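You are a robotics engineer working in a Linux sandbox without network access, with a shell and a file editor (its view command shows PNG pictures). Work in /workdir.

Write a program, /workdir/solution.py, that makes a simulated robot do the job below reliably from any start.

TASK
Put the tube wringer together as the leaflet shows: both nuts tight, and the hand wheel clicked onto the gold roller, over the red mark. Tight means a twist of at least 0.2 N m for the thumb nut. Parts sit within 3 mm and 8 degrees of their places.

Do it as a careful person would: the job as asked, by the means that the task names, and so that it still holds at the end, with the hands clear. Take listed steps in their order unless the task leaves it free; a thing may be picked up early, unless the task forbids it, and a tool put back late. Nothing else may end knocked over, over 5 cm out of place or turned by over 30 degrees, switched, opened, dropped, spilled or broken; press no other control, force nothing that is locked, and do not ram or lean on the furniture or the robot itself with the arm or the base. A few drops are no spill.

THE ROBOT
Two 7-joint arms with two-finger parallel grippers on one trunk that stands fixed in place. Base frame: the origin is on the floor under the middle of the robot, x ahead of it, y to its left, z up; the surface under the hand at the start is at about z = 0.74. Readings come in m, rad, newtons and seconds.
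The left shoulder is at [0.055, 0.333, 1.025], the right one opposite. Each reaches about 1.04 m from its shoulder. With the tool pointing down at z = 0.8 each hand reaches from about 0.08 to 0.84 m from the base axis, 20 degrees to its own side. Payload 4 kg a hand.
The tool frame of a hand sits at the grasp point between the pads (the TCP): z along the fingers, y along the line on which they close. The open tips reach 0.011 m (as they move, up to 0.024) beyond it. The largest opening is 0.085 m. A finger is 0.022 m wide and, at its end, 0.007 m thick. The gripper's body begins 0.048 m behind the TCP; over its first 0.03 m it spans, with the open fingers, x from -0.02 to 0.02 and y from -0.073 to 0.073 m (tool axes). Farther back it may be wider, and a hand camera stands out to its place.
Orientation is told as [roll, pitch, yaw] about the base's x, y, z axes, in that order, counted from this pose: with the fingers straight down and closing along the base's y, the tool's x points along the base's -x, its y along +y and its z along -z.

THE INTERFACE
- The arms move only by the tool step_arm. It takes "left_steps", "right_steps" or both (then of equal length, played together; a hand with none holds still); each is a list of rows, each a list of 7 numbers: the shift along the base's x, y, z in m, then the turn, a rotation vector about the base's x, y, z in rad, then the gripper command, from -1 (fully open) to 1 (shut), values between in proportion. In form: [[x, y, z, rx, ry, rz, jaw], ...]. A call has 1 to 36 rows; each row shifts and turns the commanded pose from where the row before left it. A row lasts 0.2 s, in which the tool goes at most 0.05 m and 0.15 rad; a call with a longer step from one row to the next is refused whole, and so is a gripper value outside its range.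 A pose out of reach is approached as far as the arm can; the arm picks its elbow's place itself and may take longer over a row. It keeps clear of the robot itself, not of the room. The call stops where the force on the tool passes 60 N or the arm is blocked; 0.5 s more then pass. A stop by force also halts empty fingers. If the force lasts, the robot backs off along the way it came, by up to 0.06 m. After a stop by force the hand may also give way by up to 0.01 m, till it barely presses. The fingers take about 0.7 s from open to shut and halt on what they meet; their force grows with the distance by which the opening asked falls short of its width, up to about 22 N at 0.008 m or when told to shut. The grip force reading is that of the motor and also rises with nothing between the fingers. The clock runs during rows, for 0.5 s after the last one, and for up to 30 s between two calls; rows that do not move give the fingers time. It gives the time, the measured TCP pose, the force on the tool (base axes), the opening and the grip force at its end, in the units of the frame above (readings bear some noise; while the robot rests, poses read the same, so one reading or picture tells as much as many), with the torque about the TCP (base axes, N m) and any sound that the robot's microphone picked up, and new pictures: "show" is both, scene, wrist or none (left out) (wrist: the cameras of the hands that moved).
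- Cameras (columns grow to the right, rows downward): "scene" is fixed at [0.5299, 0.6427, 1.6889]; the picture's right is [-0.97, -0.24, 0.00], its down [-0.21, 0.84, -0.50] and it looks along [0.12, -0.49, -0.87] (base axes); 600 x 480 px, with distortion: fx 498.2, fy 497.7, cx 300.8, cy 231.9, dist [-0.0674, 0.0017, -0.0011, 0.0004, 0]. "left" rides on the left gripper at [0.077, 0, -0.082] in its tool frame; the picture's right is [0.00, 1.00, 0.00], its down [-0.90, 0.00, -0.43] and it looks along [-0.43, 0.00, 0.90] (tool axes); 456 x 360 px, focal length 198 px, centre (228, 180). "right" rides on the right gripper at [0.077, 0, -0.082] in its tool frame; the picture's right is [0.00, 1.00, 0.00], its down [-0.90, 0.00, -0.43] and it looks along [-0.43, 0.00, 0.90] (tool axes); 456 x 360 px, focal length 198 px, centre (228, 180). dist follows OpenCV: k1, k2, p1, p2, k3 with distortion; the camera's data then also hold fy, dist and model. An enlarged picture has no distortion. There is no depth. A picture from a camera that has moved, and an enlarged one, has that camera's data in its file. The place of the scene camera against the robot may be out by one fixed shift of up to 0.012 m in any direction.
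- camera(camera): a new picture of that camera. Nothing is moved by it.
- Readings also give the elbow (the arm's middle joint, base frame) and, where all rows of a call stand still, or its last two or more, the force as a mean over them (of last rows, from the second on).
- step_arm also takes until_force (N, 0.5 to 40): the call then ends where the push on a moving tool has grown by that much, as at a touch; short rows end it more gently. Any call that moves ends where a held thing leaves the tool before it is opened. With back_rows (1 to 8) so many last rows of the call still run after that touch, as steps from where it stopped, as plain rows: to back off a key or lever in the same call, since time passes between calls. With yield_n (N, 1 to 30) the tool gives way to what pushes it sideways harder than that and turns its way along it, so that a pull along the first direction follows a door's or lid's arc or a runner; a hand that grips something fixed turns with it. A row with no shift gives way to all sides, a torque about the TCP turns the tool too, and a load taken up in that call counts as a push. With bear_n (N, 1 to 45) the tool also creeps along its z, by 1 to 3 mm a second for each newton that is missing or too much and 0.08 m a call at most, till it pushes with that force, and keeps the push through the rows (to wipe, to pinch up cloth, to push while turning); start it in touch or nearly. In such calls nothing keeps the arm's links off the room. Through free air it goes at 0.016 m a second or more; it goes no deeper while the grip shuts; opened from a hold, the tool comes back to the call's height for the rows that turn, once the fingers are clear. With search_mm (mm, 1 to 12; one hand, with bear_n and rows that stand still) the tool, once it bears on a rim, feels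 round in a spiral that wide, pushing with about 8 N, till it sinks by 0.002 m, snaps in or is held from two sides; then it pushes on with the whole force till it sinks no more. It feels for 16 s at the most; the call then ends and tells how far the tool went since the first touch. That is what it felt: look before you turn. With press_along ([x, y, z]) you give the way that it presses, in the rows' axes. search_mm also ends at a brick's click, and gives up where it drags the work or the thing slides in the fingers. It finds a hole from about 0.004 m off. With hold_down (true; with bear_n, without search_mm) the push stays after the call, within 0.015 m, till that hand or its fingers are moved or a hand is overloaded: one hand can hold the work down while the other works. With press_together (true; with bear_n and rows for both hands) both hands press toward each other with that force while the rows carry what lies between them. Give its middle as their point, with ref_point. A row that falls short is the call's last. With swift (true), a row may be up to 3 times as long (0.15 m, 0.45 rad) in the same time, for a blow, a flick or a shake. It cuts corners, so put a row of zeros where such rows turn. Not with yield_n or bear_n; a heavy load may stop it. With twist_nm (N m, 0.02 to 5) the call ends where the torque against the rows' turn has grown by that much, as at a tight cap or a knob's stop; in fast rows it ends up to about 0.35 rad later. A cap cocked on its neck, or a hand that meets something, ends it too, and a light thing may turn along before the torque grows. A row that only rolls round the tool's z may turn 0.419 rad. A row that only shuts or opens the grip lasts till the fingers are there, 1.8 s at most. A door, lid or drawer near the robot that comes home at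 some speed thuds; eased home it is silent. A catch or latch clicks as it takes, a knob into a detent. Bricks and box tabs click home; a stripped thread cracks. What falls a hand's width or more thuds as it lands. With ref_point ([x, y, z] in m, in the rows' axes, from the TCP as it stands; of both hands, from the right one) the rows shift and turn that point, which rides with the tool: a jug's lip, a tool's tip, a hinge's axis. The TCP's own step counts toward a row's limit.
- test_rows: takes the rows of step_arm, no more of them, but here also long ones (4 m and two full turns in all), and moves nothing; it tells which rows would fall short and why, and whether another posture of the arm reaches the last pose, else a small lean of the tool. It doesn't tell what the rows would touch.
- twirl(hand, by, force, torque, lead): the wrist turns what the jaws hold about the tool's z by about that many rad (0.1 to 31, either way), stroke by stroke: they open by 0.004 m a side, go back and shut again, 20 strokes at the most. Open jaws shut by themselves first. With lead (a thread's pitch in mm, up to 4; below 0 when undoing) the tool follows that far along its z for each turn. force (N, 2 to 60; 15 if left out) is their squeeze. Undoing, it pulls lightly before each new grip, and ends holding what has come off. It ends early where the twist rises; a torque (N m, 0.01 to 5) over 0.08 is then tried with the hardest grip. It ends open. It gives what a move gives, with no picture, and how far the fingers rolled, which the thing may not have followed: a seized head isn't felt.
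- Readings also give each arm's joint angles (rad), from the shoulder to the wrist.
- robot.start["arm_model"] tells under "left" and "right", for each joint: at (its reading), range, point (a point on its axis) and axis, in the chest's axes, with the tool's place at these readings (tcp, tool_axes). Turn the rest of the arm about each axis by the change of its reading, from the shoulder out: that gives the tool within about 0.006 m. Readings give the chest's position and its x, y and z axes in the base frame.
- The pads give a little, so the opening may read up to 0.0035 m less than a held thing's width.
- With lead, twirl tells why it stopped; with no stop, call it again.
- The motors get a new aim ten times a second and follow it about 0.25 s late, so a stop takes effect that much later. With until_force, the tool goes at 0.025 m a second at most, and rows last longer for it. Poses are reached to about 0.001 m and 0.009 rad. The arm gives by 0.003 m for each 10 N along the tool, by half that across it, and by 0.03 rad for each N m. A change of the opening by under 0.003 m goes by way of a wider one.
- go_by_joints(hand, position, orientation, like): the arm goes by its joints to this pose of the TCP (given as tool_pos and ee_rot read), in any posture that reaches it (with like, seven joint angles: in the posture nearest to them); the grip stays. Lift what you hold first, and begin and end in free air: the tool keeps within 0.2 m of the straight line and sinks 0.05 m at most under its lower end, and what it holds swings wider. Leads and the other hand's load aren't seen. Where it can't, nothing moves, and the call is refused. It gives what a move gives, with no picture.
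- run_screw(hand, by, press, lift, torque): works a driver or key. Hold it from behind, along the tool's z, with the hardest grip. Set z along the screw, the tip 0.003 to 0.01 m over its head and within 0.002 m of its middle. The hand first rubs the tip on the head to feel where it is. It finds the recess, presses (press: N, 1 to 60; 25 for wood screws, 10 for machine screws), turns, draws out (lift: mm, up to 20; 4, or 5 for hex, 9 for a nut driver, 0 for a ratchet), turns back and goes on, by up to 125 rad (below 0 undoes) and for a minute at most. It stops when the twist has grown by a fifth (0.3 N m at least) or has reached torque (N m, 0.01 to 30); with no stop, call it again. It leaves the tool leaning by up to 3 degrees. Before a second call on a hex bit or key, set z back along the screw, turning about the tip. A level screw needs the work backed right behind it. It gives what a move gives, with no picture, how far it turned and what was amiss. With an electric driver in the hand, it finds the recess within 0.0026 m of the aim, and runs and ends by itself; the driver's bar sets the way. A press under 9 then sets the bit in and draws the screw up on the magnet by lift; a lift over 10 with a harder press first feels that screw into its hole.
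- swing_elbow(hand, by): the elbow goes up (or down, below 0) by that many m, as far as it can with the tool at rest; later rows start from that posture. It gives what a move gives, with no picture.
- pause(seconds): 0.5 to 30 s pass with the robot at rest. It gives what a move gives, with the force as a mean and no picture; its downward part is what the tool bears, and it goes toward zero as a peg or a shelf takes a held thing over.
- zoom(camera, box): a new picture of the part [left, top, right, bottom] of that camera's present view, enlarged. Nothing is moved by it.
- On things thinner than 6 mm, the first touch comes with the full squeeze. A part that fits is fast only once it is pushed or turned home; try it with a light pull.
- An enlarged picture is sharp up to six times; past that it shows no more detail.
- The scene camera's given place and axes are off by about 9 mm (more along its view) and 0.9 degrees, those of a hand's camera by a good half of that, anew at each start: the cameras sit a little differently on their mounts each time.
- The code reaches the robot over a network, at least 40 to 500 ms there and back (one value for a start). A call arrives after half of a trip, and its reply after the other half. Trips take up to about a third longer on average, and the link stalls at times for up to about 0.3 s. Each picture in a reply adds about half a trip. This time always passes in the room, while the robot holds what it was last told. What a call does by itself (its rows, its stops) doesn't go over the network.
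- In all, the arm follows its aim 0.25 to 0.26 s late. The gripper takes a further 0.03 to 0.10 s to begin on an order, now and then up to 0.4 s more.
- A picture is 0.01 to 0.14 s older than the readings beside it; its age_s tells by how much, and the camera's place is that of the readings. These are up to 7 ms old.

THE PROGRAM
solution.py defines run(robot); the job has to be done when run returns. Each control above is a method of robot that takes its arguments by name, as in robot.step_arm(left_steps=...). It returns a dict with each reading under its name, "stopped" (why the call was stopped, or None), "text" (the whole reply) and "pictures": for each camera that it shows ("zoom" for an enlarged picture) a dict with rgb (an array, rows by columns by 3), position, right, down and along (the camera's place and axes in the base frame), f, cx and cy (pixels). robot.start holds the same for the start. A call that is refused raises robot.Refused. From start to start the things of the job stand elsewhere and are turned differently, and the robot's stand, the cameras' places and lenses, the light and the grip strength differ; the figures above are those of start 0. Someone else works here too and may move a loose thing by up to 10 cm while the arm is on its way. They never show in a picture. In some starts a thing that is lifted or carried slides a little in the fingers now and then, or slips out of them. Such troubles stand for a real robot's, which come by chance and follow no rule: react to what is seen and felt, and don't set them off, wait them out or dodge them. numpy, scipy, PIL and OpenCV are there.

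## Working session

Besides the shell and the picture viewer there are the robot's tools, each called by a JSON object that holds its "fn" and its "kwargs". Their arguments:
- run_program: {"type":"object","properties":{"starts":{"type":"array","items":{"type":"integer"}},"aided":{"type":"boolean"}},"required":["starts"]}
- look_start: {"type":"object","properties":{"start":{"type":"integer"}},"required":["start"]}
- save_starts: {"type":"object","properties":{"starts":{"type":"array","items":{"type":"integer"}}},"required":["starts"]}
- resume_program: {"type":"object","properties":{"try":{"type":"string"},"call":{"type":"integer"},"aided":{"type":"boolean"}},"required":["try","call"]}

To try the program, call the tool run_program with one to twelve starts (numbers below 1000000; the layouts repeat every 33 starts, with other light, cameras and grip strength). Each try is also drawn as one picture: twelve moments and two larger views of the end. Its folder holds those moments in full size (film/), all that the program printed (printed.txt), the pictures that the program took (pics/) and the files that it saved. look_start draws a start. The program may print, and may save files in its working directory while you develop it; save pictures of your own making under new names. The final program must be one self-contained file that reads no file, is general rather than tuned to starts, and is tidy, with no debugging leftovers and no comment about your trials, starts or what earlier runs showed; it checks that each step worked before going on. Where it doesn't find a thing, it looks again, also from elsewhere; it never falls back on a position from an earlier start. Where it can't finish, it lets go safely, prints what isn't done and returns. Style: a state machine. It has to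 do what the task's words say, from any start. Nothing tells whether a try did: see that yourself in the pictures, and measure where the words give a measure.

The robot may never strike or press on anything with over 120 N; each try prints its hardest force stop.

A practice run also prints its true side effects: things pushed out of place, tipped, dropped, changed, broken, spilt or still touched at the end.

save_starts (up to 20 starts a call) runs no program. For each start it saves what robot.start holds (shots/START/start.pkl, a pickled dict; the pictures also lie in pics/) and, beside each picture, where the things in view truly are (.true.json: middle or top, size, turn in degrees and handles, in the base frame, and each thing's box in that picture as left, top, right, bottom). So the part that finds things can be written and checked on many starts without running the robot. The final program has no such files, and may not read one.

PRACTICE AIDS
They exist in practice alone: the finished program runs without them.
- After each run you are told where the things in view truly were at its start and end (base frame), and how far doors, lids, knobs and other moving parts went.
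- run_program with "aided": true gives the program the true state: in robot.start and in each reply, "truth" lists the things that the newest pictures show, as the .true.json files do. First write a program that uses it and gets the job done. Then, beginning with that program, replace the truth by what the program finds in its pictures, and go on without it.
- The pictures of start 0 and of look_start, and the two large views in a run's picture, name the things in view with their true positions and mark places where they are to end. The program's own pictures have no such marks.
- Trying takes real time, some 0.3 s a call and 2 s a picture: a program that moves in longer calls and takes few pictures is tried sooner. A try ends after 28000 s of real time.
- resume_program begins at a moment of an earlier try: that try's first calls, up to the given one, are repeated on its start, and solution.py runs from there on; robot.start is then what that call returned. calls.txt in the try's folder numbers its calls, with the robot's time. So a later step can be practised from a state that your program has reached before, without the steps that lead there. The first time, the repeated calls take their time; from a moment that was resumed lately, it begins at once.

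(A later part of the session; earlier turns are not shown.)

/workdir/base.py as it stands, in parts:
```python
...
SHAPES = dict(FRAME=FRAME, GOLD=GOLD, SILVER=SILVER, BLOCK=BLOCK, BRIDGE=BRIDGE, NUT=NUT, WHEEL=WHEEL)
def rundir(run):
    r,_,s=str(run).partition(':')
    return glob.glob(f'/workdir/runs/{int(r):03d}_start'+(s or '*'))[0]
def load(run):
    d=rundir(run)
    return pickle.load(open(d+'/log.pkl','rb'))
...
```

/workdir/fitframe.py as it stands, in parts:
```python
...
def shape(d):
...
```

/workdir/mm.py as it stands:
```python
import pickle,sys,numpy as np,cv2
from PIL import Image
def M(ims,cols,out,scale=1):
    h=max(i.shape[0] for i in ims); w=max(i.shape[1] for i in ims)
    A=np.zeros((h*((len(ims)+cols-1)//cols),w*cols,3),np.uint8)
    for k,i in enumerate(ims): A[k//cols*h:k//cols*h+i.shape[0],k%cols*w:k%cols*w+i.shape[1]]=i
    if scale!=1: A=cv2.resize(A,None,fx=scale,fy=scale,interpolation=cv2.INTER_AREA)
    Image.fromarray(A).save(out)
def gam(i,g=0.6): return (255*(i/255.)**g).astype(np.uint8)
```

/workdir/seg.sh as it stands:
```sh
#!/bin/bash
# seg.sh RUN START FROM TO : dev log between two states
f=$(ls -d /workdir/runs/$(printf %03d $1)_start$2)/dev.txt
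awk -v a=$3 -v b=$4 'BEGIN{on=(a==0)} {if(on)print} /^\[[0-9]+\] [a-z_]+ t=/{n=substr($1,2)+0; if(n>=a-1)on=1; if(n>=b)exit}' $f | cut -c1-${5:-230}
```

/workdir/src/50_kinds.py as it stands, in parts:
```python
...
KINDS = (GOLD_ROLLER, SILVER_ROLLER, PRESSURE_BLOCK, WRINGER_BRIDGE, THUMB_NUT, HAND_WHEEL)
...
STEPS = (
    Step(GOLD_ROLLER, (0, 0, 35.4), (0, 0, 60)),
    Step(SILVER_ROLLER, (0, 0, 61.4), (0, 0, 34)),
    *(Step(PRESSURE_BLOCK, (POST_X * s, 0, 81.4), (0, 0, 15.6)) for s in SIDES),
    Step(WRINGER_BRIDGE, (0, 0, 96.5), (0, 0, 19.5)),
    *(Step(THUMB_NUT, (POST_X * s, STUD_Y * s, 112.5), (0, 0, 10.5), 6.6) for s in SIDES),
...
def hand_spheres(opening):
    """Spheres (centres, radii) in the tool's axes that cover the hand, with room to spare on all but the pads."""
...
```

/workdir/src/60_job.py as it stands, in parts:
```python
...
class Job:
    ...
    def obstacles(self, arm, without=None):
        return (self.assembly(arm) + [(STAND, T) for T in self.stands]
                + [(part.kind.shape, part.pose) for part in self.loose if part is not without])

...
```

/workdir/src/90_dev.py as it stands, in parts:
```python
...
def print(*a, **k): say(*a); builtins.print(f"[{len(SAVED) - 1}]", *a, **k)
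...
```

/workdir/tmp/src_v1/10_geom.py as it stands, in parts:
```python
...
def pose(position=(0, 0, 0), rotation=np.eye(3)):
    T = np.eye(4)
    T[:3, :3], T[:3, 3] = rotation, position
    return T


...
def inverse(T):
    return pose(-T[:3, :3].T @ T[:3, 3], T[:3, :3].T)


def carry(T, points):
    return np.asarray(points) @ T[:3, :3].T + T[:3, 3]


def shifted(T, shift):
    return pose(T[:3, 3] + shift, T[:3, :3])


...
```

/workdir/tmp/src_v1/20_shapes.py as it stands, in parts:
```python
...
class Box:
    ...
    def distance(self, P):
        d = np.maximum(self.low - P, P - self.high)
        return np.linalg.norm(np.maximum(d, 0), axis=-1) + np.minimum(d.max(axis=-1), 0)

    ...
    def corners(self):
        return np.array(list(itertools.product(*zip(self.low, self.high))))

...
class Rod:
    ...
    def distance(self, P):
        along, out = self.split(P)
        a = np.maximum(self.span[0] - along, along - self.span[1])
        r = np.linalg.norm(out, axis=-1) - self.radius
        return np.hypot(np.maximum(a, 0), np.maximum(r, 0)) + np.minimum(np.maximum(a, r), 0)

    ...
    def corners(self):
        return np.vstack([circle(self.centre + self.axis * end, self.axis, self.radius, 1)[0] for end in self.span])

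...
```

View /workdir/runs/010_start6/film.png

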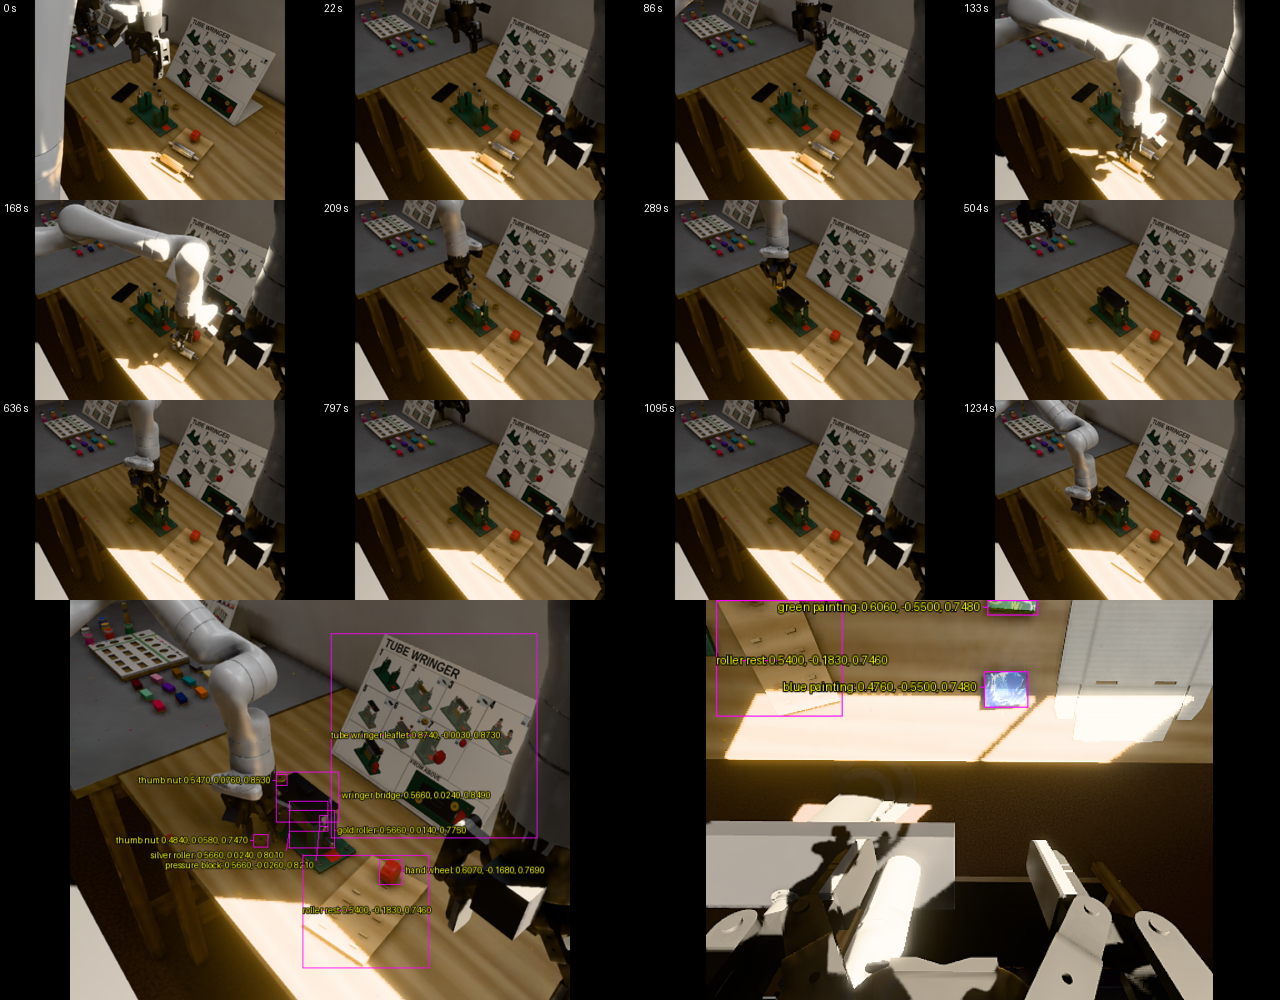

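```bash
cd /workdir && cat >> base.py <<'E'

class _R:
    pass
def state(run,index):
    """Decoded Job of a saved state."""
    S=pickle.load(open(rundir(run)+'/states.pkl','rb'))
    n,name,o=S[index]
    objs=[*KINDS,*STEPS,*SHAPES.values()]; CL=dict(Job=Job,Arm=Arm,Camera=Camera,Part=Part,Grasp=Grasp); memo={}
    def dec(o):
        if isinstance(o,list): return [dec(x) for x in o]
        if not isinstance(o,tuple): return o
        if o[0]=='@obj': return objs[o[1]]
        if o[0]=='@robot': return None
        if o[0]=='@ref': return memo[o[1]]
        if o[0]=='@arr': return np.array(o[1])
        if o[0]=='@tuple': return tuple(dec(x) for x in o[1])
        x=memo[o[1]]=object.__new__(CL[o[2]])
        for k,v in o[3].items(): setattr(x,k,dec(v))
        return x
    j=dec(o); j._n,j._name=n,name
    return j
E
cat > t11.py <<'E'
from base import *
import sys
for run,st in (('10:6',46),('10:4',51)):
    j=state(run,st)
    frame=j.frame; tool=j.part.pose@j.grasp.tool
    print(run,j._name,'tool in frame\n',inverse(frame)@tool)
    obs=j.obstacles(j.arm,j.part)
    for dz in (0,0.005,0.009,0.012):
        T=shifted(tool,Z*dz)
        c,r=hand_spheres(0.043); c=carry(T,c)
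        g=np.min([sh.distance(carry(inverse(P),c)) for sh,P in obs],axis=0)-r
        k=np.argsort(g)[:4]; print(dz,[(np.round(hand_spheres(0.043)[0][i]*1000),r[i],round(g[i]*1000,1)) for i in k])
    for s in j.done[4:]:
        print(s.kind.name, carry(inverse(shifted(tool,Z*0.009))@frame@s.seat, s.kind.shape.corners[:8])*1000)
E
python3 t11.py
```

```text
10:6 pick tool in frame
 [[ 0.4987 -0.8668  0.     -0.0335]
 [-0.8668 -0.4987 -0.     -0.0825]
 [ 0.     -0.     -1.      0.0274]
 [ 0.      0.      0.      1.    ]]
0 [(array([  0., -46., -66.]), np.float64(0.025), np.float64(7.8)), (array([   0.,    0., -115.]), np.float64(0.046), np.float64(12.3)), (array([-11., -28.,  22.]), np.float64(0.0), np.float64(14.0)), (array([-11., -28.,  18.]), np.float64(0.0), np.float64(14.1))]
0.005 [(array([  0., -46., -66.]), np.float64(0.025), np.float64(7.7)), (array([-11., -28.,  22.]), np.float64(0.0), np.float64(14.2)), (array([   0.,    0., -115.]), np.float64(0.046), np.float64(14.4)), (array([-11., -28.,  18.]), np.float64(0.0), np.float64(15.3))]
0.009 [(array([  0., -46., -66.]), np.float64(0.025), np.float64(7.7)), (array([-11., -28.,  22.]), np.float64(0.0), np.float64(15.3)), (array([  0., -30., -66.]), np.float64(0.025), np.float64(15.3)), (array([   0.,    0., -115.]), np.float64(0.046), np.float64(16.4))]
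0.012 [(array([  0., -46., -66.]), np.float64(0.025), np.float64(7.7)), (array([  0., -30., -66.]), np.float64(0.025), np.float64(15.3)), (array([-11., -28.,  22.]), np.float64(0.0), np.float64(16.7)), (array([   0.,    0., -115.]), np.float64(0.046), np.float64(18.0))]
bridge [[ -63.3279   -1.1944  -60.0677]
 [ -63.3279   -1.1944  -69.0677]
 [-110.1334  -28.1247  -60.0677]
 [-110.1334  -28.1247  -69.0677]
 [   0.5071 -112.1407  -60.0677]
 [   0.5071 -112.1407  -69.0677]
 [ -46.2984 -139.0711  -60.0677]
 [ -46.2984 -139.0711  -69.0677]]
thumb nut [[-57.6447 -27.1133 -73.0677]
 [-63.7971 -28.752  -73.0677]
 [-69.9447 -27.095  -73.0677]
 [-74.4401 -22.5862 -73.0677]
 [-76.0788 -16.4337 -73.0677]
 [-74.4218 -10.2862 -73.0677]
 [-69.913   -5.7908 -73.0677]
 [-63.7605  -4.1521 -73.0677]]
10:4 pick tool in frame
 [[ 0.2598 -0.9657 -0.     -0.0251]
 [-0.9657 -0.2598 -0.     -0.0669]
 [ 0.      0.     -1.      0.0274]
 [ 0.      0.      0.      1.    ]]
0 [(array([  0., -46., -66.]), np.float64(0.025), np.float64(3.0)), (array([-11., -28.,  22.]), np.float64(0.0), np.float64(4.0)), (array([-11., -28.,  18.]), np.float64(0.0), np.float64(4.1)), (array([-11., -25.,  22.]), np.float64(0.0), np.float64(4.9))]
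0.005 [(array([  0., -46., -66.]), np.float64(0.025), np.float64(2.9)), (array([-11., -28.,  22.]), np.float64(0.0), np.float64(4.5)), (array([-11., -25.,  22.]), np.float64(0.0), np.float64(5.3)), (array([-11., -22.,  22.]), np.float64(0.0), np.float64(6.2))]
0.009 [(array([  0., -46., -66.]), np.float64(0.025), np.float64(2.9)), (array([  0., -30., -66.]), np.float64(0.025), np.float64(6.8)), (array([-11., -28.,  22.]), np.float64(0.0), np.float64(7.2)), (array([-11., -25.,  22.]), np.float64(0.0), np.float64(7.7))]
0.012 [(array([  0., -46., -66.]), np.float64(0.025), np.float64(2.9)), (array([  0., -30., -66.]), np.float64(0.025), np.float64(6.8)), (array([-11., -28.,  22.]), np.float64(0.0), np.float64(9.8)), (array([-11., -25.,  22.]), np.float64(0.0), np.float64(10.2))]
bridge [[ -48.6103   27.1955  -60.0677]
 [ -48.6103   27.1955  -69.0677]
 [-100.7561   13.1664  -60.0677]
 [-100.7561   13.1664  -69.0677]
 [ -15.3562  -96.4094  -60.0677]
 [ -15.3562  -96.4094  -69.0677]
 [ -67.502  -110.4385  -60.0677]
 [ -67.502  -110.4385  -69.0677]]
```

```bash
cd /workdir && ./seg.sh 10 4 36 52 230; ./seg.sh 10 4 74 82 300
```

```text
     > 312s F [ 0.  -0.1  0.2] T [-0.05, -0.01, 0.0] w 0.0001 (0.5133,0.0576,0.9027,-66.1) heard: thud | stopped in row 17 (left hand): the held thing left the tool; the commanded pose is now the measured one
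[36] carry_over t=312 cpu=0.1 w 0.0001 q [ 0.29  0.69 -0.44  1.41  0.31  1.11  0.38]
Trouble: the part left the fingers
[37] recover t=315 cpu=0.0 
[38] survey t=344 cpu=15.3 thumb nut 1.13 (0.4989,0.0497,0.7470,0.0); thumb nut 1.03 (0.7623,0.1665,0.7470,0.0); hand wheel 0.78 (0.6360,-0.2419,0.7608,-111.9)
[39] choose t=344 cpu=3.2 thumb nut left cost 0.33 lean 0 spot None
    view#43 true [([0.499, 0.05, 0.747], -166.0), ([0.762, 0.167, 0.747], 30.0)]
    view#44 true [([0.499, 0.05, 0.747], -166.0), ([0.762, 0.167, 0.747], 30.0)]
    spot#44 0.89 (0.4994,0.0502,0.7470,-0.0); 0.16 (0.5032,0.0740,0.7470,-0.0)
[40] approach t=360 cpu=0.8 
     > 364s F [-0.3 -0.4 -0.6] T [0.02, -0.04, 0.03] w 0.0433 (0.5003,0.0495,0.7726,-165.0) stopped in row 7 (left hand): TOUCH
    feel [ 1.75  0.13 30.17] -> [ 0.95 -0.67  5.17] F [-0.3 -0.4 -0.6]
[41] pick t=364 cpu=0.0 w 0.0433 q [ 0.15  0.96 -0.74  1.56  0.78  0.92  1.71]
Trouble: the fingers met something on the way to the thumb nut
[42] recover t=366 cpu=0.0 
[43] survey t=399 cpu=16.4 thumb nut 1.12 (0.4990,0.0501,0.7470,-0.0); thumb nut 0.94 (0.7622,0.1668,0.7470,-0.0); hand wheel 0.83 (0.6359,-0.2396,0.7688,-112.1)
[44] choose t=399 cpu=2.8 thumb nut left cost 0.34 lean 0 spot None
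    view#51 true [([0.499, 0.05, 0.747], -166.0), ([0.762, 0.167, 0.747], 30.0)]
    view#52 true [([0.499, 0.05, 0.747], -166.0), ([0.762, 0.167, 0.747], 30.0)]
    spot#52 0.90 (0.4992,0.0500,0.7470,-0.0); 0.17 (0.5056,0.0734,0.7470,-0.0); 0.17 (0.5076,0.0271,0.7470,-0.0)
[45] approach t=414 cpu=1.0 
     > 418s F [ 0.5 -0.9  0.1] T [-0.01, 0.0, -0.01] w 0.0421 (0.4995,0.0493,0.7730,-164.8) stopped in row 6 (left hand): TOUCH
    feel [-0.23 -0.12 28.77] -> [ 0.27 -0.72  5.57] F [ 0.5 -0.9  0.1]
[46] pick t=418 cpu=0.0 w 0.0421 q [ 0.12  1.   -0.82  1.56  0.85  0.96  1.66]
Trouble: the fingers met something on the way to the thumb nut
[47] recover t=420 cpu=0.0 
[48] survey t=451 cpu=14.9 thumb nut 1.14 (0.4991,0.0497,0.7470,-0.0); thumb nut 1.02 (0.7624,0.1661,0.7470,0.0); hand wheel 0.77 (0.6357,-0.2416,0.7608,-112.1)
[49] choose t=451 cpu=3.1 thumb nut left cost 0.34 lean 0 spot None
    view#59 true [([0.499, 0.05, 0.747], -166.0), ([0.762, 0.167, 0.747], 30.0)]
    view#60 true [([0.499, 0.05, 0.747], -166.0), ([0.762, 0.167, 0.747], 30.0)]
    spot#60 0.90 (0.4994,0.0500,0.7470,-0.0); 0.16 (0.5019,0.0743,0.7470,-0.0)
[50] approach t=465 cpu=0.8 
     > 469s F [-0.6  0.7  1.4] T [0.02, -0.1, 0.03] w 0.0426 (0.4999,0.0517,0.7728,-165.2) stopped in row 6 (left hand): TOUCH
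    feel [ 0.78 -0.2  28.37] -> [0.48 1.7  5.37] F [-0.6  0.7  1.4]
[51] pick t=469 cpu=0.0 w 0.0426 q [ 0.1   1.01 -0.85  1.57  0.88  0.97  1.65]
Trouble: the fingers met something on the way to the thumb nut
[52] recover t=472 cpu=0.0 
[74] choose t=725 cpu=2.8 thumb nut left cost 0.33 lean 0 spot None
    view#99 true [([0.499, 0.05, 0.747], -166.0), ([0.762, 0.167, 0.747], 30.0)]
    view#100 true [([0.499, 0.05, 0.747], -166.0), ([0.762, 0.167, 0.747], 30.0)]
    spot#100 0.88 (0.4993,0.0502,0.7470,0.0); 0.18 (0.5053,0.0738,0.7470,-0.0)
[75] approach t=738 cpu=0.6 
    feel [-0.98  0.46 26.87] -> [ 2.02 -1.34  5.17] F [0.5 0.  8.2]
[76] pick t=750 cpu=0.0 w 0.0248 q [ 0.04  1.1  -1.01  1.52  0.96  1.12  1.63]
Trouble: the arm fell short
[77] recover t=750 cpu=0.1 
     > 752s F [ 0.6  0.1 -0.8] T [-0.01, 0.02, -0.02] w 0.0 (0.4815,0.0611,0.8915,-147.1) stopped in row 8 (left hand): the held thing left the tool; the commanded pose is now the measured one
[78] set_down t=752 cpu=0.1 
Trouble: the part left the fingers
[79] recover t=754 cpu=0.0 
[80] survey t=787 cpu=16.3 thumb nut 1.02 (0.7622,0.1663,0.7470,-0.0); hand wheel 0.77 (0.6358,-0.2414,0.7608,-112.2); thumb nut 0.56 (0.4272,-0.0197,0.7470,-0.0)
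[81] choose t=787 cpu=2.1 thumb nut left cost 0.14 lean 0 spot None
    view#107 true [([0.431, -0.023, 0.752], -125.0), ([0.762, 0.167, 0.747], 30.0)]
    view#108 true [([0.431, -0.023, 0.752], -125.0), ([0.762, 0.167, 0.747], 30.0)]
    spot#108 0.42 (0.4300,-0.0199,0.7470,-0.0)
[82] approach t=800 cpu=0.3 
```

View /workdir/runs/010_start6/film/11_1234s.png

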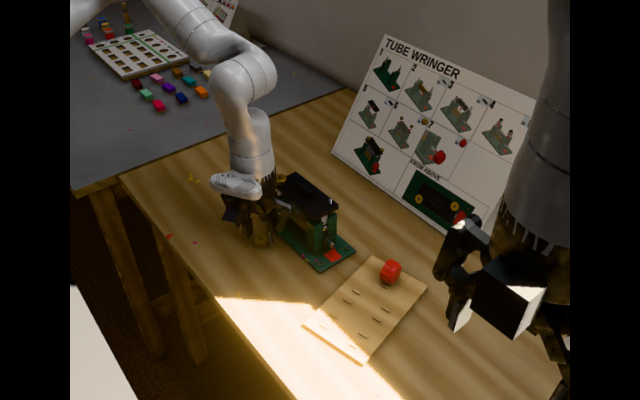

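```bash
cd /workdir && grep -n "left the tool\|^Trouble\|thumb nut .* cost" runs/010_start7/dev.txt | cut -c1-220; echo; ./seg.sh 10 4 30 36 200; echo; grep -c . runs/010_start7/calls.txt; grep -n "step_arm" runs/010_start4/calls.txt | sed -n 100,104p | cut -c1-300
```

```text
103:[33] choose t=304 cpu=3.8 thumb nut left cost 1.39 lean 3 spot None
110:     > 320s F [-1.4 -3.   0.5] T [0.32, -0.13, 0.03] w 0.0001 (0.6494,0.0508,0.8998,-34.8) stopped in row 8 (left hand): the held thing left the tool; the commanded pose is now the measured one
112:Trouble: the part left the fingers
115:[39] choose t=351 cpu=3.0 thumb nut left cost 1.12 lean 3 spot None
136:[46] choose t=563 cpu=4.1 thumb nut left cost 0.47 lean 20 spot (0.7160,0.1254,0.7470,-90.0)
143:Trouble: the fingers missed the thumb nut
146:[51] choose t=611 cpu=3.4 thumb nut left cost 0.58 lean 26 spot (0.7160,0.1254,0.7470,-90.0)
153:     > 633s F [ 0.5  0.6 -0.2] T [-0.11, 0.05, -0.06] w 0.0001 (0.7733,0.0817,0.9058,-45.2) stopped in row 7 (left hand): the held thing left the tool; the commanded pose is now the measured one
155:Trouble: the part left the fingers
158:[57] choose t=665 cpu=1.2 thumb nut left cost 1.51 lean 6 spot None
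165:     > 692s F [-0.7  0.1 -0.8] T [0.01, 0.0, 0.01] w 0.0003 (0.6324,-0.0754,0.8912,-59.6) heard: thud | stopped in row 9 (left hand): the held thing left the tool; the commanded pose is now the measured one
167:Trouble: the part left the fingers
170:[63] choose t=733 cpu=0.8 thumb nut right cost 0.44 lean 0 spot None

[30] carry_over t=286 cpu=0.0 w 0.0141 q [ 0.29  0.85 -0.55  1.15  0.43  1.25  0.76]
    view#33 true [([0.566, 0.025, 0.877], -90.0)]
    fit#33 BRIDGE s=0.69 (0.5660,0.0259,0.8646,90.3) d=[0.15 0.01 0.42] [ 0.03 -0.39  0.16] 
    fit#33 BRIDGE s=0.70 (0.5660,0.0258,0.8648,90.3) d=[0.13 0.01 0.58] [ 0.05 -0.43  0.16] 
     > 291s F [-0.5 -0.8  0.2] T [0.06, 0.02, 0.01] w 0.0141 (0.5668,0.0255,0.8733,-90.2) stopped in row 14 (left hand): TOUCH
    feel [-0.63  0.3  21.62] -> [-0.72  0.54  0.52] F [-0.5 -0.8  0.2]
[31] insert t=291 cpu=0.2 
    view#34 true [([0.567, 0.025, 0.849], -90.0)]
    fit#34 BRIDGE s=0.73 (0.5666,0.0256,0.8374,90.0) d=[ 0.86 -0.43  0.86] [-1.14 -0.36 -0.02] 
[32] release t=293 cpu=0.1 
[33] choose t=293 cpu=1.8 thumb nut left cost 0.14 lean 0 spot None
    view#35 true [([0.473, 0.036, 0.747], 138.0), ([0.762, 0.167, 0.747], 30.0)]
    view#36 true [([0.473, 0.036, 0.747], 138.0), ([0.762, 0.167, 0.747], 30.0)]
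    spot#36 0.93 (0.4734,0.0367,0.7470,-0.0)
[34] approach t=301 cpu=0.3 
    feel [-0.72  0.87 28.07] -> [ 0.68 -2.23 -2.33] F [ 0.8  0.  -0.4]
[35] pick t=308 cpu=0.0 w 0.0248 q [ 0.21  0.9  -0.7   1.6   0.7   0.91  1.44]
     > 312s F [ 0.  -0.1  0.2] T [-0.05, -0.01, 0.0] w 0.0001 (0.5133,0.0576,0.9027,-66.1) heard: thud | stopped in row 17 (left hand): the held thing left the tool; the commanded pose is now the meas
[36] carry_over t=312 cpu=0.1 w 0.0001 q [ 0.29  0.69 -0.44  1.41  0.31  1.11  0.38]

314
142:142 313.3 s step_arm
143:143 314.6 s step_arm
144:144 319.1 s step_arm
146:146 323.8 s step_arm
148:148 328.9 s step_arm
```

```bash
cd /workdir && ./seg.sh 10 0 0 200 260 | awk '/thumb nut (left|right) cost/{on=1} on' | head -75
```

```text
[33] choose t=298 cpu=1.7 thumb nut left cost 0.14 lean 0 spot None
    view#37 true [([0.638, 0.254, 0.747], 119.0), ([0.847, 0.045, 0.747], -11.0)]
    view#38 true [([0.638, 0.254, 0.747], 119.0), ([0.847, 0.045, 0.747], -11.0)]
    spot#38 0.79 (0.6372,0.2539,0.7470,-0.0)
[34] approach t=304 cpu=0.4 
    feel [ 1.   -0.79 27.27] -> [-0.9  -1.39  0.97] F [ 0.  -0.1 -0.3]
[35] pick t=313 cpu=0.0 w 0.026 q [-0.1   0.96 -0.46  1.31  0.46  0.97  1.64]
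[36] carry_over t=317 cpu=0.2 w 0.026 q [ 0.18  0.98 -0.15  0.8   0.12  1.37  0.24]
    view#39 true [([0.697, 0.177, 0.872], -152.0), ([0.847, 0.045, 0.747], -11.0)]
    fit#39 NUT s=0.72 (0.6967,0.1767,0.8711,149.6) d=[ 0.28  0.06 -0.44] [0.01 0.53 0.  ] 
    fit#39 NUT s=0.76 (0.6962,0.1770,0.8702,149.6) d=[ 0.9   0.09 -1.36] [0.01 0.39 0.  ] 
     > 322s F [-2.1  0.2  1.6] T [-0.05, -0.01, -0.03] w 0.0256 (0.6976,0.1754,0.8793,-30.5) stopped in row 6 (left hand): TOUCH
    feel [-0.27 -0.04 12.16] -> [ 0.09 -0.59  6.67] F [-2.1  0.2  1.6]
[37] insert t=322 cpu=0.2 
     > 383s F [ 0.   0.1 -1. ] T [0.01, -0.06, 0.0] w 0.0392 (0.6978,0.1754,0.8769,179.6) fingers rolled: 15.184 | strokes: 6
     > 455s F [0.5 0.8 0.4] T [0.01, 0.0, -0.01] w 0.0379 (0.6974,0.1757,0.8758,178.9) fingers rolled: 15.708 | strokes: 6
     > 527s F [-0.1 -0.8  0.6] T [-0.02, 0.0, 0.01] w 0.0377 (0.6973,0.1757,0.8756,178.1) fingers rolled: 9.425 | strokes: 8
     > 588s F [-0.3  0.1  0.2] T [0.0, -0.01, 0.0] w 0.0398 (0.6970,0.1753,0.8758,178.9) fingers rolled: 9.442 | strokes: 6
     > 627s F [ 0.1  0.5 -0.2] T [0.01, 0.01, 0.01] w 0.0388 (0.6968,0.1755,0.8757,-151.7) fingers rolled: 2.618 | strokes: 5 | stopped: the twist at the wrist rose to the torque asked for
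[38] tighten t=627 cpu=0.2 
    view#40 true [([0.697, 0.176, 0.853], -177.0), ([0.847, 0.045, 0.747], -11.0)]
    fit#40 NUT s=0.72 (0.6970,0.1750,0.8527,149.9) d=[0.15 0.9  0.2 ] [1.61 1.43 0.01] 
[39] release t=629 cpu=0.2 
[40] choose t=629 cpu=5.1 thumb nut left cost 0.68 lean 32 spot (0.6063,0.0244,0.7470,-90.0)
    view#41 true [([0.697, 0.176, 0.853], -177.0), ([0.847, 0.045, 0.747], -11.0)]
    view#42 true [([0.697, 0.176, 0.853], -177.0), ([0.847, 0.045, 0.747], -11.0)]
    spot#42 0.99 (0.8463,0.0443,0.7470,-0.0)
[41] approach t=643 cpu=0.4 
    feel [-12.9   -2.79  23.35] -> [ 0.1  -0.29  1.15] F [-0.9 -0.7 -0.3]
[42] pick t=652 cpu=0.0 w 0.0255 q [ 0.59  1.27  0.37  0.64  0.05  0.85 -0.84]
    view#43 true [([0.697, 0.176, 0.853], -177.0), ([0.61, 0.024, 0.764], 31.0)]
    fit#43 NUT s=0.80 (0.6095,0.0239,0.7635,-119.9) d=[-0.4   0.15 -0.07] [-0.05 -0.08  0.  ] 
    fit#43 NUT s=0.81 (0.6095,0.0238,0.7633,-119.9) d=[-0.34  0.15 -0.31] [-0.05 -0.71 -0.  ] 
     > 658s F [-0.2 -0.5  1.1] T [-0.02, -0.05, -0.02] w 0.0255 (0.5976,0.0151,0.7699,60.2) stopped in row 12 (left hand): TOUCH
    feel [ 3.81 -0.3  22.84] -> [-1.99  2.    6.04] F [-0.2 -0.5  1.1]
[43] set_down t=661 cpu=0.4 
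[44] choose t=669 cpu=0.3 thumb nut right cost 1.47 lean 6 spot None
    view#44 true [([0.697, 0.176, 0.853], -177.0), ([0.604, 0.026, 0.747], 31.0)]
    view#45 true [([0.697, 0.176, 0.853], -177.0), ([0.604, 0.026, 0.747], 31.0)]
    spot#45 0.90 (0.6040,0.0265,0.7470,-0.0)
[45] approach t=676 cpu=0.4 
    feel [ 2.27 -0.23 28.45] -> [ 0.87  1.37 -0.65] F [0.6 0.4 0.5]
[46] pick t=684 cpu=0.0 w 0.0245 q [ 0.29  1.19 -0.72  0.87  0.58  1.27  1.55]
[47] carry_over t=684 cpu=0.0 w 0.0245 q [ 0.29  1.19 -0.72  0.87  0.58  1.27  1.55]
Trouble: no room to fit the thumb nut
[48] recover t=684 cpu=0.1 
    view#46 true [([0.697, 0.176, 0.853], -177.0), ([0.607, 0.023, 0.762], 28.0)]
    fit#46 NUT s=0.78 (0.6071,0.0228,0.7614,-45.3) d=[ 0.88  0.2  -0.12] [-0.29  0.73 -0.  ] 
    fit#46 NUT s=0.80 (0.6072,0.0228,0.7612,-45.3) d=[ 0.98  0.2  -0.33] [-0.28  1.07 -0.  ] 
     > 688s F [-0.5  0.  -0.1] T [-0.03, -0.01, 0.0] w 0.0245 (0.6071,0.0236,0.7693,135.3) stopped in row 10 (right hand): TOUCH
    feel [ 1.24 -1.93 20.47] -> [0.24 0.17 5.97] F [-0.5  0.  -0.1]
[49] set_down t=691 cpu=0.3 
[50] choose t=697 cpu=0.3 thumb nut left cost 1.68 lean 6 spot None
    view#47 true [([0.697, 0.176, 0.853], -177.0), ([0.606, 0.025, 0.747], 28.0)]
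    view#48 true [([0.697, 0.176, 0.853], -177.0), ([0.606, 0.025, 0.747], 28.0)]
    spot#48 0.90 (0.6063,0.0248,0.7470,0.0)
[51] approach t=703 cpu=0.4 
    feel [-1.64 -0.48 26.25] -> [ 1.66 -0.08  0.45] F [-0.1 -0.2  0.1]
[52] pick t=710 cpu=0.0 w 0.0257 q [ 0.63  1.02  0.16  1.05 -0.04  1.11 -1.84]
[53] carry_over t=714 cpu=0.1 w 0.0257 q [ 0.33  1.11 -0.14  0.52  0.14  1.42 -0.14]
    view#49 true [([0.697, 0.176, 0.853], -177.0), ([0.735, 0.073, 0.871], -62.0)]
    fit#49 NUT s=0.74 (0.7355,0.0728,0.8705,164.8) d=[ 0.22  0.17 -0.15] [-0.1   0.64 -0.  ] 
    fit#49 NUT s=0.76 (0.7353,0.0728,0.8701,164.8) d=[ 0.36  0.18 -0.57] [-0.12  1.17 -0.  ] 
     > 717s F [-1.4 -2.3  0.5] T [0.08, 0.01, 0.01] w 0.0257 (0.7343,0.0740,0.8813,-15.2) stopped in row 7 (left hand): TOUCH
    feel [-0.37 -0.1  12.33] -> [ 0.01 -0.28  6.94] F [-1.4 -2.3  0.5]
[54] insert t=717 cpu=0.2 
     > 779s F [0.  0.6 0.9] T [0.04, 0.0, 0.0] w 0.0391 (0.7335,0.0757,0.8805,174.7) fingers rolled: 15.533 | strokes: 6
     > 850s F [ 0.7 -0.3  0.7] T [-0.01, 0.05, 0.01] w 0.0381 (0.7330,0.0749,0.8795,174.4) fingers rolled: 15.708 | strokes: 6
     > 926s F [ 0.5 -0.3  0.4] T [0.04, -0.03, 0.02] w 0.0382 (0.7330,0.0747,0.8798,-80.3) fingers rolled: 10.734 | strokes: 7
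     > 968s F [-0.1  0.3  0.1] T [0.0, 0.01, 0.02] w 0.0 (0.7332,0.0759,0.8854,-19.4) fingers rolled: 2.897 | strokes: 4 | stopped: the grip shut on nothing
     > 970s F [ 0.2  0.  -0.2] T [-0.02, -0.01, 0.02] w 0.0 (0.7333,0.0760,0.8854,-19.4) fingers rolled: 0.0 | strokes: 0 | stopped: the jaws are shut, and hold nothing
     > 972s F [ 0.   0.4 -0.6] T [0.01, 0.0, -0.03] w 0.0 (0.7333,0.0760,0.8854,-19.4) fingers rolled: 0.0 | strokes: 0 | stopped: the jaws are shut, and hold nothing
     > 974s F [-0.4 -0.3 -0.1] T [-0.02, 0.03, 0.0] w 0.0 (0.7333,0.0760,0.8854,-19.4) fingers rolled: 0.0 | strokes: 0 | stopped: the jaws are shut, and hold nothing
[55] tighten t=974 cpu=0.1 
Trouble: the thumb nut does not come tight
```

```bash
cd /workdir && for s in 0 2 3 4 5 6 7 8 10 12 13 16; do echo "== $s"; awk '/fit#/{l=$0; n++; if(n==2){k=$2; sub(/.*d=/,"",l); printf "%s %s| ",k,l}} !/fit#/{n=0}' runs/010_start$s/dev.txt | tr -s ' ' | cut -c1-900; echo; done
```

```text
== 0
GOLD [-0.54 -0.13 0.38] [ 0. -0.75 -0.23] | SILVER [ 1.43 -0.14 -1.85] [-0. -1.69 0.03] | BLOCK [-2.1 -0.28 2.63] [-0.14 3.93 0.06] | BLOCK [-0.09 0.01 0.23] [ 0. -0.17 -0.03] | BLOCK [-0.94 0. -0.53] [ 0.01 0.4 -0.03] | BLOCK [ 0.04 -0. -0.53] [-0.01 0.47 0.05] | BRIDGE [-0.63 0.13 0.27] [ 0.07 -0.33 -0.07] | NUT [ 0.9 0.09 -1.36] [0.01 0.39 0. ] | NUT [-0.34 0.15 -0.31] [-0.05 -0.71 -0. ] | NUT [ 0.98 0.2 -0.33] [-0.28 1.07 -0. ] | NUT [ 0.36 0.18 -0.57] [-0.12 1.17 -0. ] | 

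== 2
GOLD [-0.52 0.02 0.15] [ 0. -0.3 0.06] | SILVER [-1.96 -0.03 1.65] [ 0. 0.62 -0.11] | BLOCK [-1.51 -0.12 -0.07] [-0.09 -7.44 0.11] | BLOCK [-1.16 0.02 -0.18] [ 0.03 -7.48 0.02] | BLOCK [0.24 0.07 0.45] [0.02 0.01 0.04] | BRIDGE [-0.15 -0.18 0.6 ] [ 0.29 -0.32 -0.12] | NUT [ 0.7 -0.18 -0.09] [0.06 0. 0. ] | NUT [ 0.5 -0.14 -3.68] [ 0.24 0.62 -0. ] | WHEEL [ 0.57 -0.03 0.7 ] [-0. -0.32 -0.25] | 

== 3
GOLD [0.2 0.06 0.83] [ 0. -1.26 0.03] | SILVER [ 0.18 -0.03 -0.08] [ 0. -0.59 -0.24] | BLOCK [-0.21 -0.08 0.82] [ 0.03 -0.14 -0.04] | BLOCK [-2.53 0.1 2.94] [ 0.01 3.13 -0.04] | BLOCK [-0.42 -0.11 -0.9 ] [ 0.04 -0.68 0.01] | BLOCK [ 0.58 0. -1.08] [ 0.08 0.18 -0.04] | BRIDGE [ 0.53 -0.06 0.82] [-0.12 -0.33 0.07] | NUT [ 0.56 -0.11 -0.87] [0.15 0.23 0. ] | NUT [ 0.87 -0.04 -1.07] [-0.37 0.19 0. ] | WHEEL [-0.11 -0.09 -0.19] [ 0. -0.11 -0.29] | 

== 4
GOLD [ 0.21 -0. 1.45] [ 0. -1.53 0.16] | SILVER [ 0.1 -0.01 -0.05] [ 0. -0.41 -0.05] | BLOCK [1.7 0.08 1.68] [0.03 1.31 0.03] | BLOCK [-0.7 -0.19 0.82] [-0.15 -0.45 0.13] | BRIDGE [0.13 0.01 0.58] [ 0.05 -0.43 0.16] | NUT [ 0.16 -0.04 -0.4 ] [-0.26 0.85 0. ] | 

== 5
GOLD [-0.07 -0. 1.23] [-0. -1.27 -0.22] | SILVER [-0.12 0.02 0.1 ] [-0. -0.91 0. ] | BLOCK [-0.45 -0.07 0.94] [-0.09 -0.23 0.1 ] | BLOCK [-0.37 0.05 0.57] [ 0.07 -0.02 -0.06] | BRIDGE [0.14 0.25 1.1 ] [-3.47 -0.08 -0.08] | NUT [ 1.24 0.03 -0.56] [-0.33 0.57 0. ] | NUT [ 0.64 -0.15 -0.1 ] [-0.01 -1.78 -0. ] | NUT [ 1.97 -0.1 -1.02] [ 0.15 0.19 -0. ] | WHEEL [-0.89 -0.01 -1.05] [-0. -0.13 -0.39] | 

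== 6
GOLD [-0.32 -0.05 0.96] [ 0. -1.47 0.2 ] | SILVER [ 0.7 0.01 -0.25] [-0. -0.49 0.2 ] | BLOCK [-0.65 0.2 0.36] [ 0.09 0.79 -0.04] | BLOCK [-0.25 0.01 0.54] [ 0.04 -0.68 -0.04] | BLOCK [ 0.41 -0.04 0.62] [-0.01 -5.53 -0.02] | BLOCK [-0.39 0.01 0.73] [-0. -0.3 -0. ] | BRIDGE [-0.25 0.03 0.62] [-0.06 -0.11 0.18] | NUT [ 1.47 0.05 -1.12] [-0.44 0.12 -0. ] | 

== 7
GOLD [2.18 0.14 0.19] [-0. -0.01 0.03] | SILVER [-1.41 0.13 0.53] [-0. -0.18 0.1 ] | BLOCK [-0.93 0.12 1.89] [ 0.11 -1.79 -0.07] | BLOCK [-0.16 0.02 0.21] [ 0.05 -0.22 -0.02] | BLOCK [-3.44 0.36 6.09] [ -1.26 -16.41 -0.18] | BLOCK [ 2.57 0.03 -0.85] [-0.12 -8.13 0.04] | BRIDGE [-0.11 -0.1 1.13] [-0.19 0.2 0.03] | NUT [ 0.15 -0.06 -0.01] [0.06 0.93 0. ] | NUT [ 1.13 0.28 -0.76] [-0.07 -0.11 0. ] | NUT [ 0.62 0.12 -0.74] [ 0.07 -0.49 0. ] | WHEEL [ 1.07 0.16 -0.76] [ 0. -0.02 0.11] | 

== 8
GOLD [-0.18 -0.01 -0.45] [0. 0.51 0.28] | SILVER [-0.12 0.03 0. ] [-0. -0.46 0.15] | BLOCK [-1.57 0.18 1.51] [ 0.12 1.69 -0.08] | BLOCK [ 0.11 -0.06 0.55] [-0.06 -0.97 0.03] | BRIDGE [-0.05 -0.01 1.15] [ 0.02 -0.25 -0. ] | NUT [ 0.09 0.04 -0.81] [-0.26 0.01 0. ] | NUT [ 0.77 -0.01 -0.87] [ 0.02 0.02 -0. ] | WHEEL [-0.78 0.04 0.82] [ 0. 0.71 -0.41] | WHEEL [ 0.12 -0.02 0.04] [ 0. 0.55 -0.17] | 

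== 10
GOLD [ 0.36 -0.11 1.27] [-0. -1.13 0.06] | SILVER [-0.97 -0.06 0.62] [-0. -0.22 -0.21] | BLOCK [ 0.22 -0.06 1.11] [-0.1 0.22 -0.1 ] | BLOCK [ 1.03 -0.01 0.23] [-0.03 5.23 -0.05] | BLOCK [0.47 0.19 0.96] [0.17 0.03 0.1 ] | BLOCK [0.27 0.1 0.81] [0.11 0.29 0.06] | BRIDGE [0.19 0.09 0.72] [-0.05 -0.28 -0.23] | NUT [ 0.85 -0.08 -0.59] [0.08 0.05 0. ] | NUT [-0.22 -0.04 -0.65] [0.15 0.33 0. ] | WHEEL [0.55 0.11 0.44] [0. 0.04 0.07] | 

== 12
GOLD [-0.86 0.11 0.66] [ 0. -0.01 -0.01] | SILVER [-0.12 0.14 0.54] [ 0. -0.22 -0.12] | BLOCK [ 1.07 -0.21 1.34] [ 0.07 -2.69 -0. ] | BLOCK [ 0.17 -0.06 0.36] [-0.01 -0.12 0.07] | BLOCK [0.99 0.03 0.32] [ 0.08 -2.37 0.13] | BRIDGE [0.38 0.19 1.14] [-0.16 -0.24 0.24] | NUT [ 0.93 0.14 -0.66] [-0.35 0.48 0. ] | NUT [ 0.81 0.11 -0.27] [0.3 0.34 0. ] | WHEEL [ 0.37 0.05 -1.43] [ 0. 0.08 -0.41] | 

== 13
GOLD [0.19 0.04 1.01] [-0. -1.4 -0.06] | SILVER [-1.08 -0.02 0.65] [ 0. -0.15 -0.02] | BLOCK [ 1.48 0.02 -0.47] [0.01 1.51 0.02] | BLOCK [-0.02 -0.2 0.67] [-0.17 -0.04 0.12] | BLOCK [-0.38 -0.02 0.81] [-0.07 -0.79 0.04] | BRIDGE [0.08 0.04 0.5 ] [-0.01 -0.31 0.06] | NUT [ 0.86 0.06 -0.85] [-0.37 0.43 0. ] | NUT [ 0.88 0.06 -0.61] [-0.16 0.21 0. ] | WHEEL [-0.4 0.06 0.13] [0. 2.37 0.31] | 

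== 16
GOLD [ 2.4 0.26 -2.29] [ 0. -2.02 0.24] | SILVER [0.9 0.18 0.56] [-0. 1.07 0.41] | BLOCK [ 0.86 -0.22 0.09] [ 0.17 -3.74 0.19] | BLOCK [-0.51 -0.03 0.19] [-0.06 -1.12 0.1 ] | BLOCK [ 0.37 -0.16 0.5 ] [-0.13 -0.78 0.1 ] | BLOCK [-0.14 -0.18 0.59] [-0.12 -0.85 0.11] | BLOCK [-0.43 -0.02 0.35] [-0.01 -0.65 0.02] | BLOCK [0.33 0.24 0.32] [ 0.15 -1.14 -0.15] | BLOCK [ 0.1 -0.08 0.31] [-0.1 -0.78 0.09] | BLOCK [-0.46 0.04 0.49] [0. 0.46 0.01] | BLOCK [-0.2 0.11 0.36] [ 0.06 -0.78 -0.11] | BLOCK [0.23 0.03 0.23] [-0.05 -0.62 -0.01] | BLOCK [0.23 0.02 0.3 ] [-0.04 -1.27 0. ] | BLOCK [0.08 0.06 0.37] [-0.06 -1.21 0. ] | BLOCK [ 0.39 -0.03 0.1 ] [-0.12 -0.75 0.14] | BLOCK [-0.01 -0.01 0.25] [-0.08 -1.19 0.05] | 
```

```bash
cd /workdir && ./seg.sh 10 7 33 70 250 | grep -v "fit#"
```

```text
[33] calibrate t=304 cpu=1.2 
[33] choose t=304 cpu=3.8 thumb nut left cost 1.39 lean 3 spot None
    view#37 true [([0.753, 0.1, 0.747], 101.0), ([0.776, 0.163, 0.747], -7.0)]
    view#38 true [([0.753, 0.1, 0.747], 101.0), ([0.776, 0.163, 0.747], -7.0)]
    spot#38 0.95 (0.7528,0.1007,0.7470,-0.0)
[34] approach t=312 cpu=0.4 
    feel [ 0.57  0.43 29.53] -> [-0.03  0.63  0.13] F [0.  0.2 1. ]
[35] pick t=318 cpu=0.0 w 0.0251 q [ 0.23  1.31 -0.45  0.42  0.42  1.4   0.38]
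     > 320s F [-1.4 -3.   0.5] T [0.32, -0.13, 0.03] w 0.0001 (0.6494,0.0508,0.8998,-34.8) stopped in row 8 (left hand): the held thing left the tool; the commanded pose is now the measured one
[36] carry_over t=320 cpu=0.3 w 0.0001 q [ 0.26  0.93 -0.47  0.94  0.39  1.27 -0.03]
Trouble: the part left the fingers
[37] recover t=322 cpu=0.0 
[38] survey t=351 cpu=17.1 thumb nut 0.98 (0.7760,0.1633,0.7470,0.0); thumb nut 0.98 (0.7899,0.0609,0.7470,-0.0); hand wheel 0.82 (0.7688,-0.2130,0.7608,-91.4)
[39] choose t=351 cpu=3.0 thumb nut left cost 1.12 lean 3 spot None
    view#45 true [([0.791, 0.06, 0.747], -17.0), ([0.776, 0.163, 0.747], -7.0)]
    view#46 true [([0.791, 0.06, 0.747], -17.0), ([0.776, 0.163, 0.747], -7.0)]
    spot#46 0.97 (0.7756,0.1635,0.7470,0.0)
[40] approach t=363 cpu=0.4 
    feel [-0.32  1.67 28.03] -> [ 1.48 -0.83  0.03] F [-0.4 -0.7  0. ]
[41] pick t=370 cpu=0.0 w 0.0246 q [ 0.14  1.34 -0.5   0.37  0.46  1.43  0.47]
[42] carry_over t=374 cpu=0.0 w 0.0246 q [ 0.18  1.01 -0.83  0.97  0.63  1.39  1.52]
    view#47 true [([0.791, 0.06, 0.747], -17.0), ([0.599, 0.025, 0.871], -97.0)]
     > 377s F [-0.1  0.3  0.5] T [0.02, 0.01, 0.01] w 0.0246 (0.5983,0.0272,0.8808,-135.0) stopped in row 7 (left hand): TOUCH
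    feel [ 0.12  0.39 12.12] -> [-0.12  0.79  6.92] F [-0.1  0.3  0.5]
[43] insert t=377 cpu=0.2 
     > 436s F [-0.1  0.6 -0.6] T [-0.02, 0.02, 0.01] w 0.038 (0.5975,0.0265,0.8800,144.7) fingers rolled: 13.963 | strokes: 5
     > 508s F [ 0.4  0.1 -0.2] T [0.02, 0.03, 0.0] w 0.038 (0.5979,0.0266,0.8796,154.0) fingers rolled: 15.533 | strokes: 6
     > 561s F [-0.6  0.4  1.3] T [-0.01, -0.01, -0.02] w 0.0376 (0.5973,0.0262,0.8778,-124.4) fingers rolled: 8.779 | strokes: 5 | stopped: the twist at the wrist rose to the torque asked for
[44] tighten t=561 cpu=0.1 
    view#48 true [([0.791, 0.06, 0.747], -17.0), ([0.597, 0.026, 0.853], -119.0)]
[45] release t=563 cpu=0.2 
[46] choose t=563 cpu=4.1 thumb nut left cost 0.47 lean 20 spot (0.7160,0.1254,0.7470,-90.0)
    view#49 true [([0.791, 0.06, 0.747], -17.0), ([0.597, 0.026, 0.853], -119.0)]
    view#50 true [([0.791, 0.06, 0.747], -17.0), ([0.597, 0.026, 0.853], -119.0)]
    spot#50 0.84 (0.7899,0.0604,0.7470,-0.0)
[47] approach t=573 cpu=0.3 
    feel [-7.56  3.42 26.98] -> [-0.66 -0.98  0.08] F [0.4 0.3 0.5]
[48] pick t=579 cpu=0.0 w 0.0001 q [ 0.28  1.14 -0.1   0.88  0.03  0.76  0.2 ]
Trouble: the fingers missed the thumb nut
[49] recover t=581 cpu=0.0 
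[50] survey t=611 cpu=17.2 thumb nut 0.95 (0.7995,0.0553,0.7470,-0.0); hand wheel 0.78 (0.7687,-0.2121,0.7608,-91.7)
[51] choose t=611 cpu=3.4 thumb nut left cost 0.58 lean 26 spot (0.7160,0.1254,0.7470,-90.0)
    view#57 true [([0.8, 0.055, 0.747], 5.0), ([0.597, 0.026, 0.853], -119.0)]
    view#58 true [([0.8, 0.055, 0.747], 5.0), ([0.597, 0.026, 0.853], -119.0)]
    spot#58 0.85 (0.7992,0.0554,0.7470,-0.0)
[52] approach t=624 cpu=0.4 
    feel [-10.83   5.41  26.02] -> [ 0.77 -0.69  0.22] F [-0.1 -1.3  0. ]
[53] pick t=631 cpu=0.0 w 0.0247 q [ 0.22  1.1  -0.23  1.    0.16  0.61  0.14]
     > 633s F [ 0.5  0.6 -0.2] T [-0.11, 0.05, -0.06] w 0.0001 (0.7733,0.0817,0.9058,-45.2) stopped in row 7 (left hand): the held thing left the tool; the commanded pose is now the measured one
[54] set_down t=633 cpu=0.1 
Trouble: the part left the fingers
[55] recover t=635 cpu=0.0 
[56] survey t=665 cpu=17.2 thumb nut 1.06 (0.7592,0.0758,0.7470,-0.0); hand wheel 0.78 (0.7681,-0.2075,0.7688,-91.2)
[57] choose t=665 cpu=1.2 thumb nut left cost 1.51 lean 6 spot None
    view#65 true [([0.759, 0.074, 0.747], 139.0), ([0.597, 0.026, 0.853], -119.0)]
    view#66 true [([0.759, 0.074, 0.747], 139.0), ([0.597, 0.026, 0.853], -119.0)]
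    spot#66 0.87 (0.7587,0.0753,0.7470,0.0)
[58] approach t=677 cpu=0.4 
    feel [-1.4   0.85 27.45] -> [ 0.2   0.85 -1.25] F [ 0.1  0.2 -0.1]
[59] pick t=689 cpu=0.0 w 0.0255 q [ 0.29  1.28 -0.23  0.47  0.21  1.3   0.13]
     > 692s F [-0.7  0.1 -0.8] T [0.01, 0.0, 0.01] w 0.0003 (0.6324,-0.0754,0.8912,-59.6) heard: thud | stopped in row 9 (left hand): the held thing left the tool; the commanded pose is now the measured one
[60] carry_over t=692 cpu=0.1 w 0.0003 q [ 0.5   1.05 -0.35  0.67  0.27  1.35  0.33]
Trouble: the part left the fingers
[61] recover t=694 cpu=0.0 
[62] survey t=724 cpu=15.8 thumb nut 1.10 (0.6896,-0.0068,0.7470,0.0); hand wheel 0.82 (0.7691,-0.2134,0.7608,-91.6)
[63] choose t=733 cpu=0.8 thumb nut right cost 0.44 lean 0 spot None
    view#73 true [([0.69, -0.007, 0.747], 148.0), ([0.597, 0.026, 0.853], -119.0)]
    view#74 true [([0.69, -0.007, 0.747], 148.0), ([0.597, 0.026, 0.853], -119.0)]
    spot#74 0.78 (0.6898,-0.0067,0.7470,0.0); 0.16 (0.6804,0.0154,0.7470,-0.0); 0.16 (0.6809,-0.0295,0.7470,0.0)
[64] approach t=739 cpu=1.0 
    feel [ 0.14  1.73 25.67] -> [-0.26 -0.87 -1.33] F [ 0.8 -0.2  0.4]
[65] pick t=746 cpu=0.0 w 0.0263 q [ 0.41  1.26 -0.25  0.52  0.24  1.38 -0.8 ]
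[66] carry_over t=748 cpu=0.2 w 0.0263 q [ 0.3   0.91 -0.27  0.96  0.23  1.3  -1.06]
    view#75 true [([0.635, -0.077, 0.871], 133.0), ([0.597, 0.026, 0.853], -119.0)]
     > 752s F [-0.2 -0.7  0.3] T [-0.04, -0.01, -0.02] w 0.0263 (0.6377,-0.0747,0.8835,-30.2) stopped in row 5 (right hand): TOUCH
    feel [-0.23  0.19 12.88] -> [-0.77  1.97 10.87] F [-0.2 -0.7  0.3]
    view#76 true [([0.638, -0.075, 0.871], 132.0), ([0.597, 0.026, 0.853], -119.0)]
     > 758s F [-0.7  0.5  0.9] T [-0.02, 0.02, 0.01] w 0.0263 (0.6353,-0.0759,0.8818,-29.7) stopped in row 6 (right hand): TOUCH
    feel [ 0.2   0.34 12.98] -> [ 0.38 -0.65  8.98] F [-0.7  0.5  0.9]
     > 765s F [-0.9  0.7  1. ] T [0.03, -0.02, 0.02] w 0.0263 (0.6348,-0.0758,0.8773,-29.8) the right tool went since the first touch: [-0.0005, 0.0001, -0.0044] | stopped in row 3 (right hand): it sank and bears again, or is held from two sides; the
[67] insert t=765 cpu=0.4 
     > 826s F [-0.4  1.1  0.7] T [0.02, -0.01, -0.02] w 0.039 (0.6352,-0.0760,0.8744,-140.3) fingers rolled: 14.486 | strokes: 6
     > 898s F [-0.3 -0.9  0.2] T [-0.03, 0.01, 0.05] w 0.039 (0.6350,-0.0761,0.8728,-150.6) fingers rolled: 15.882 | strokes: 6
     > 951s F [-0.2  0.2  0.2] T [-0.01, 0.0, 0.0] w 0.038 (0.6353,-0.0763,0.8715,-38.1) fingers rolled: 8.221 | strokes: 5 | stopped: the twist at the wrist rose to the torque asked for
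[68] tighten t=951 cpu=0.1 
    view#77 true [([0.635, -0.076, 0.853], 109.0), ([0.597, 0.026, 0.853], -119.0)]
[69] release t=953 cpu=0.2 
[70] choose t=953 cpu=0.5 hand wheel right cost 0.74 lean 24 spot None
```

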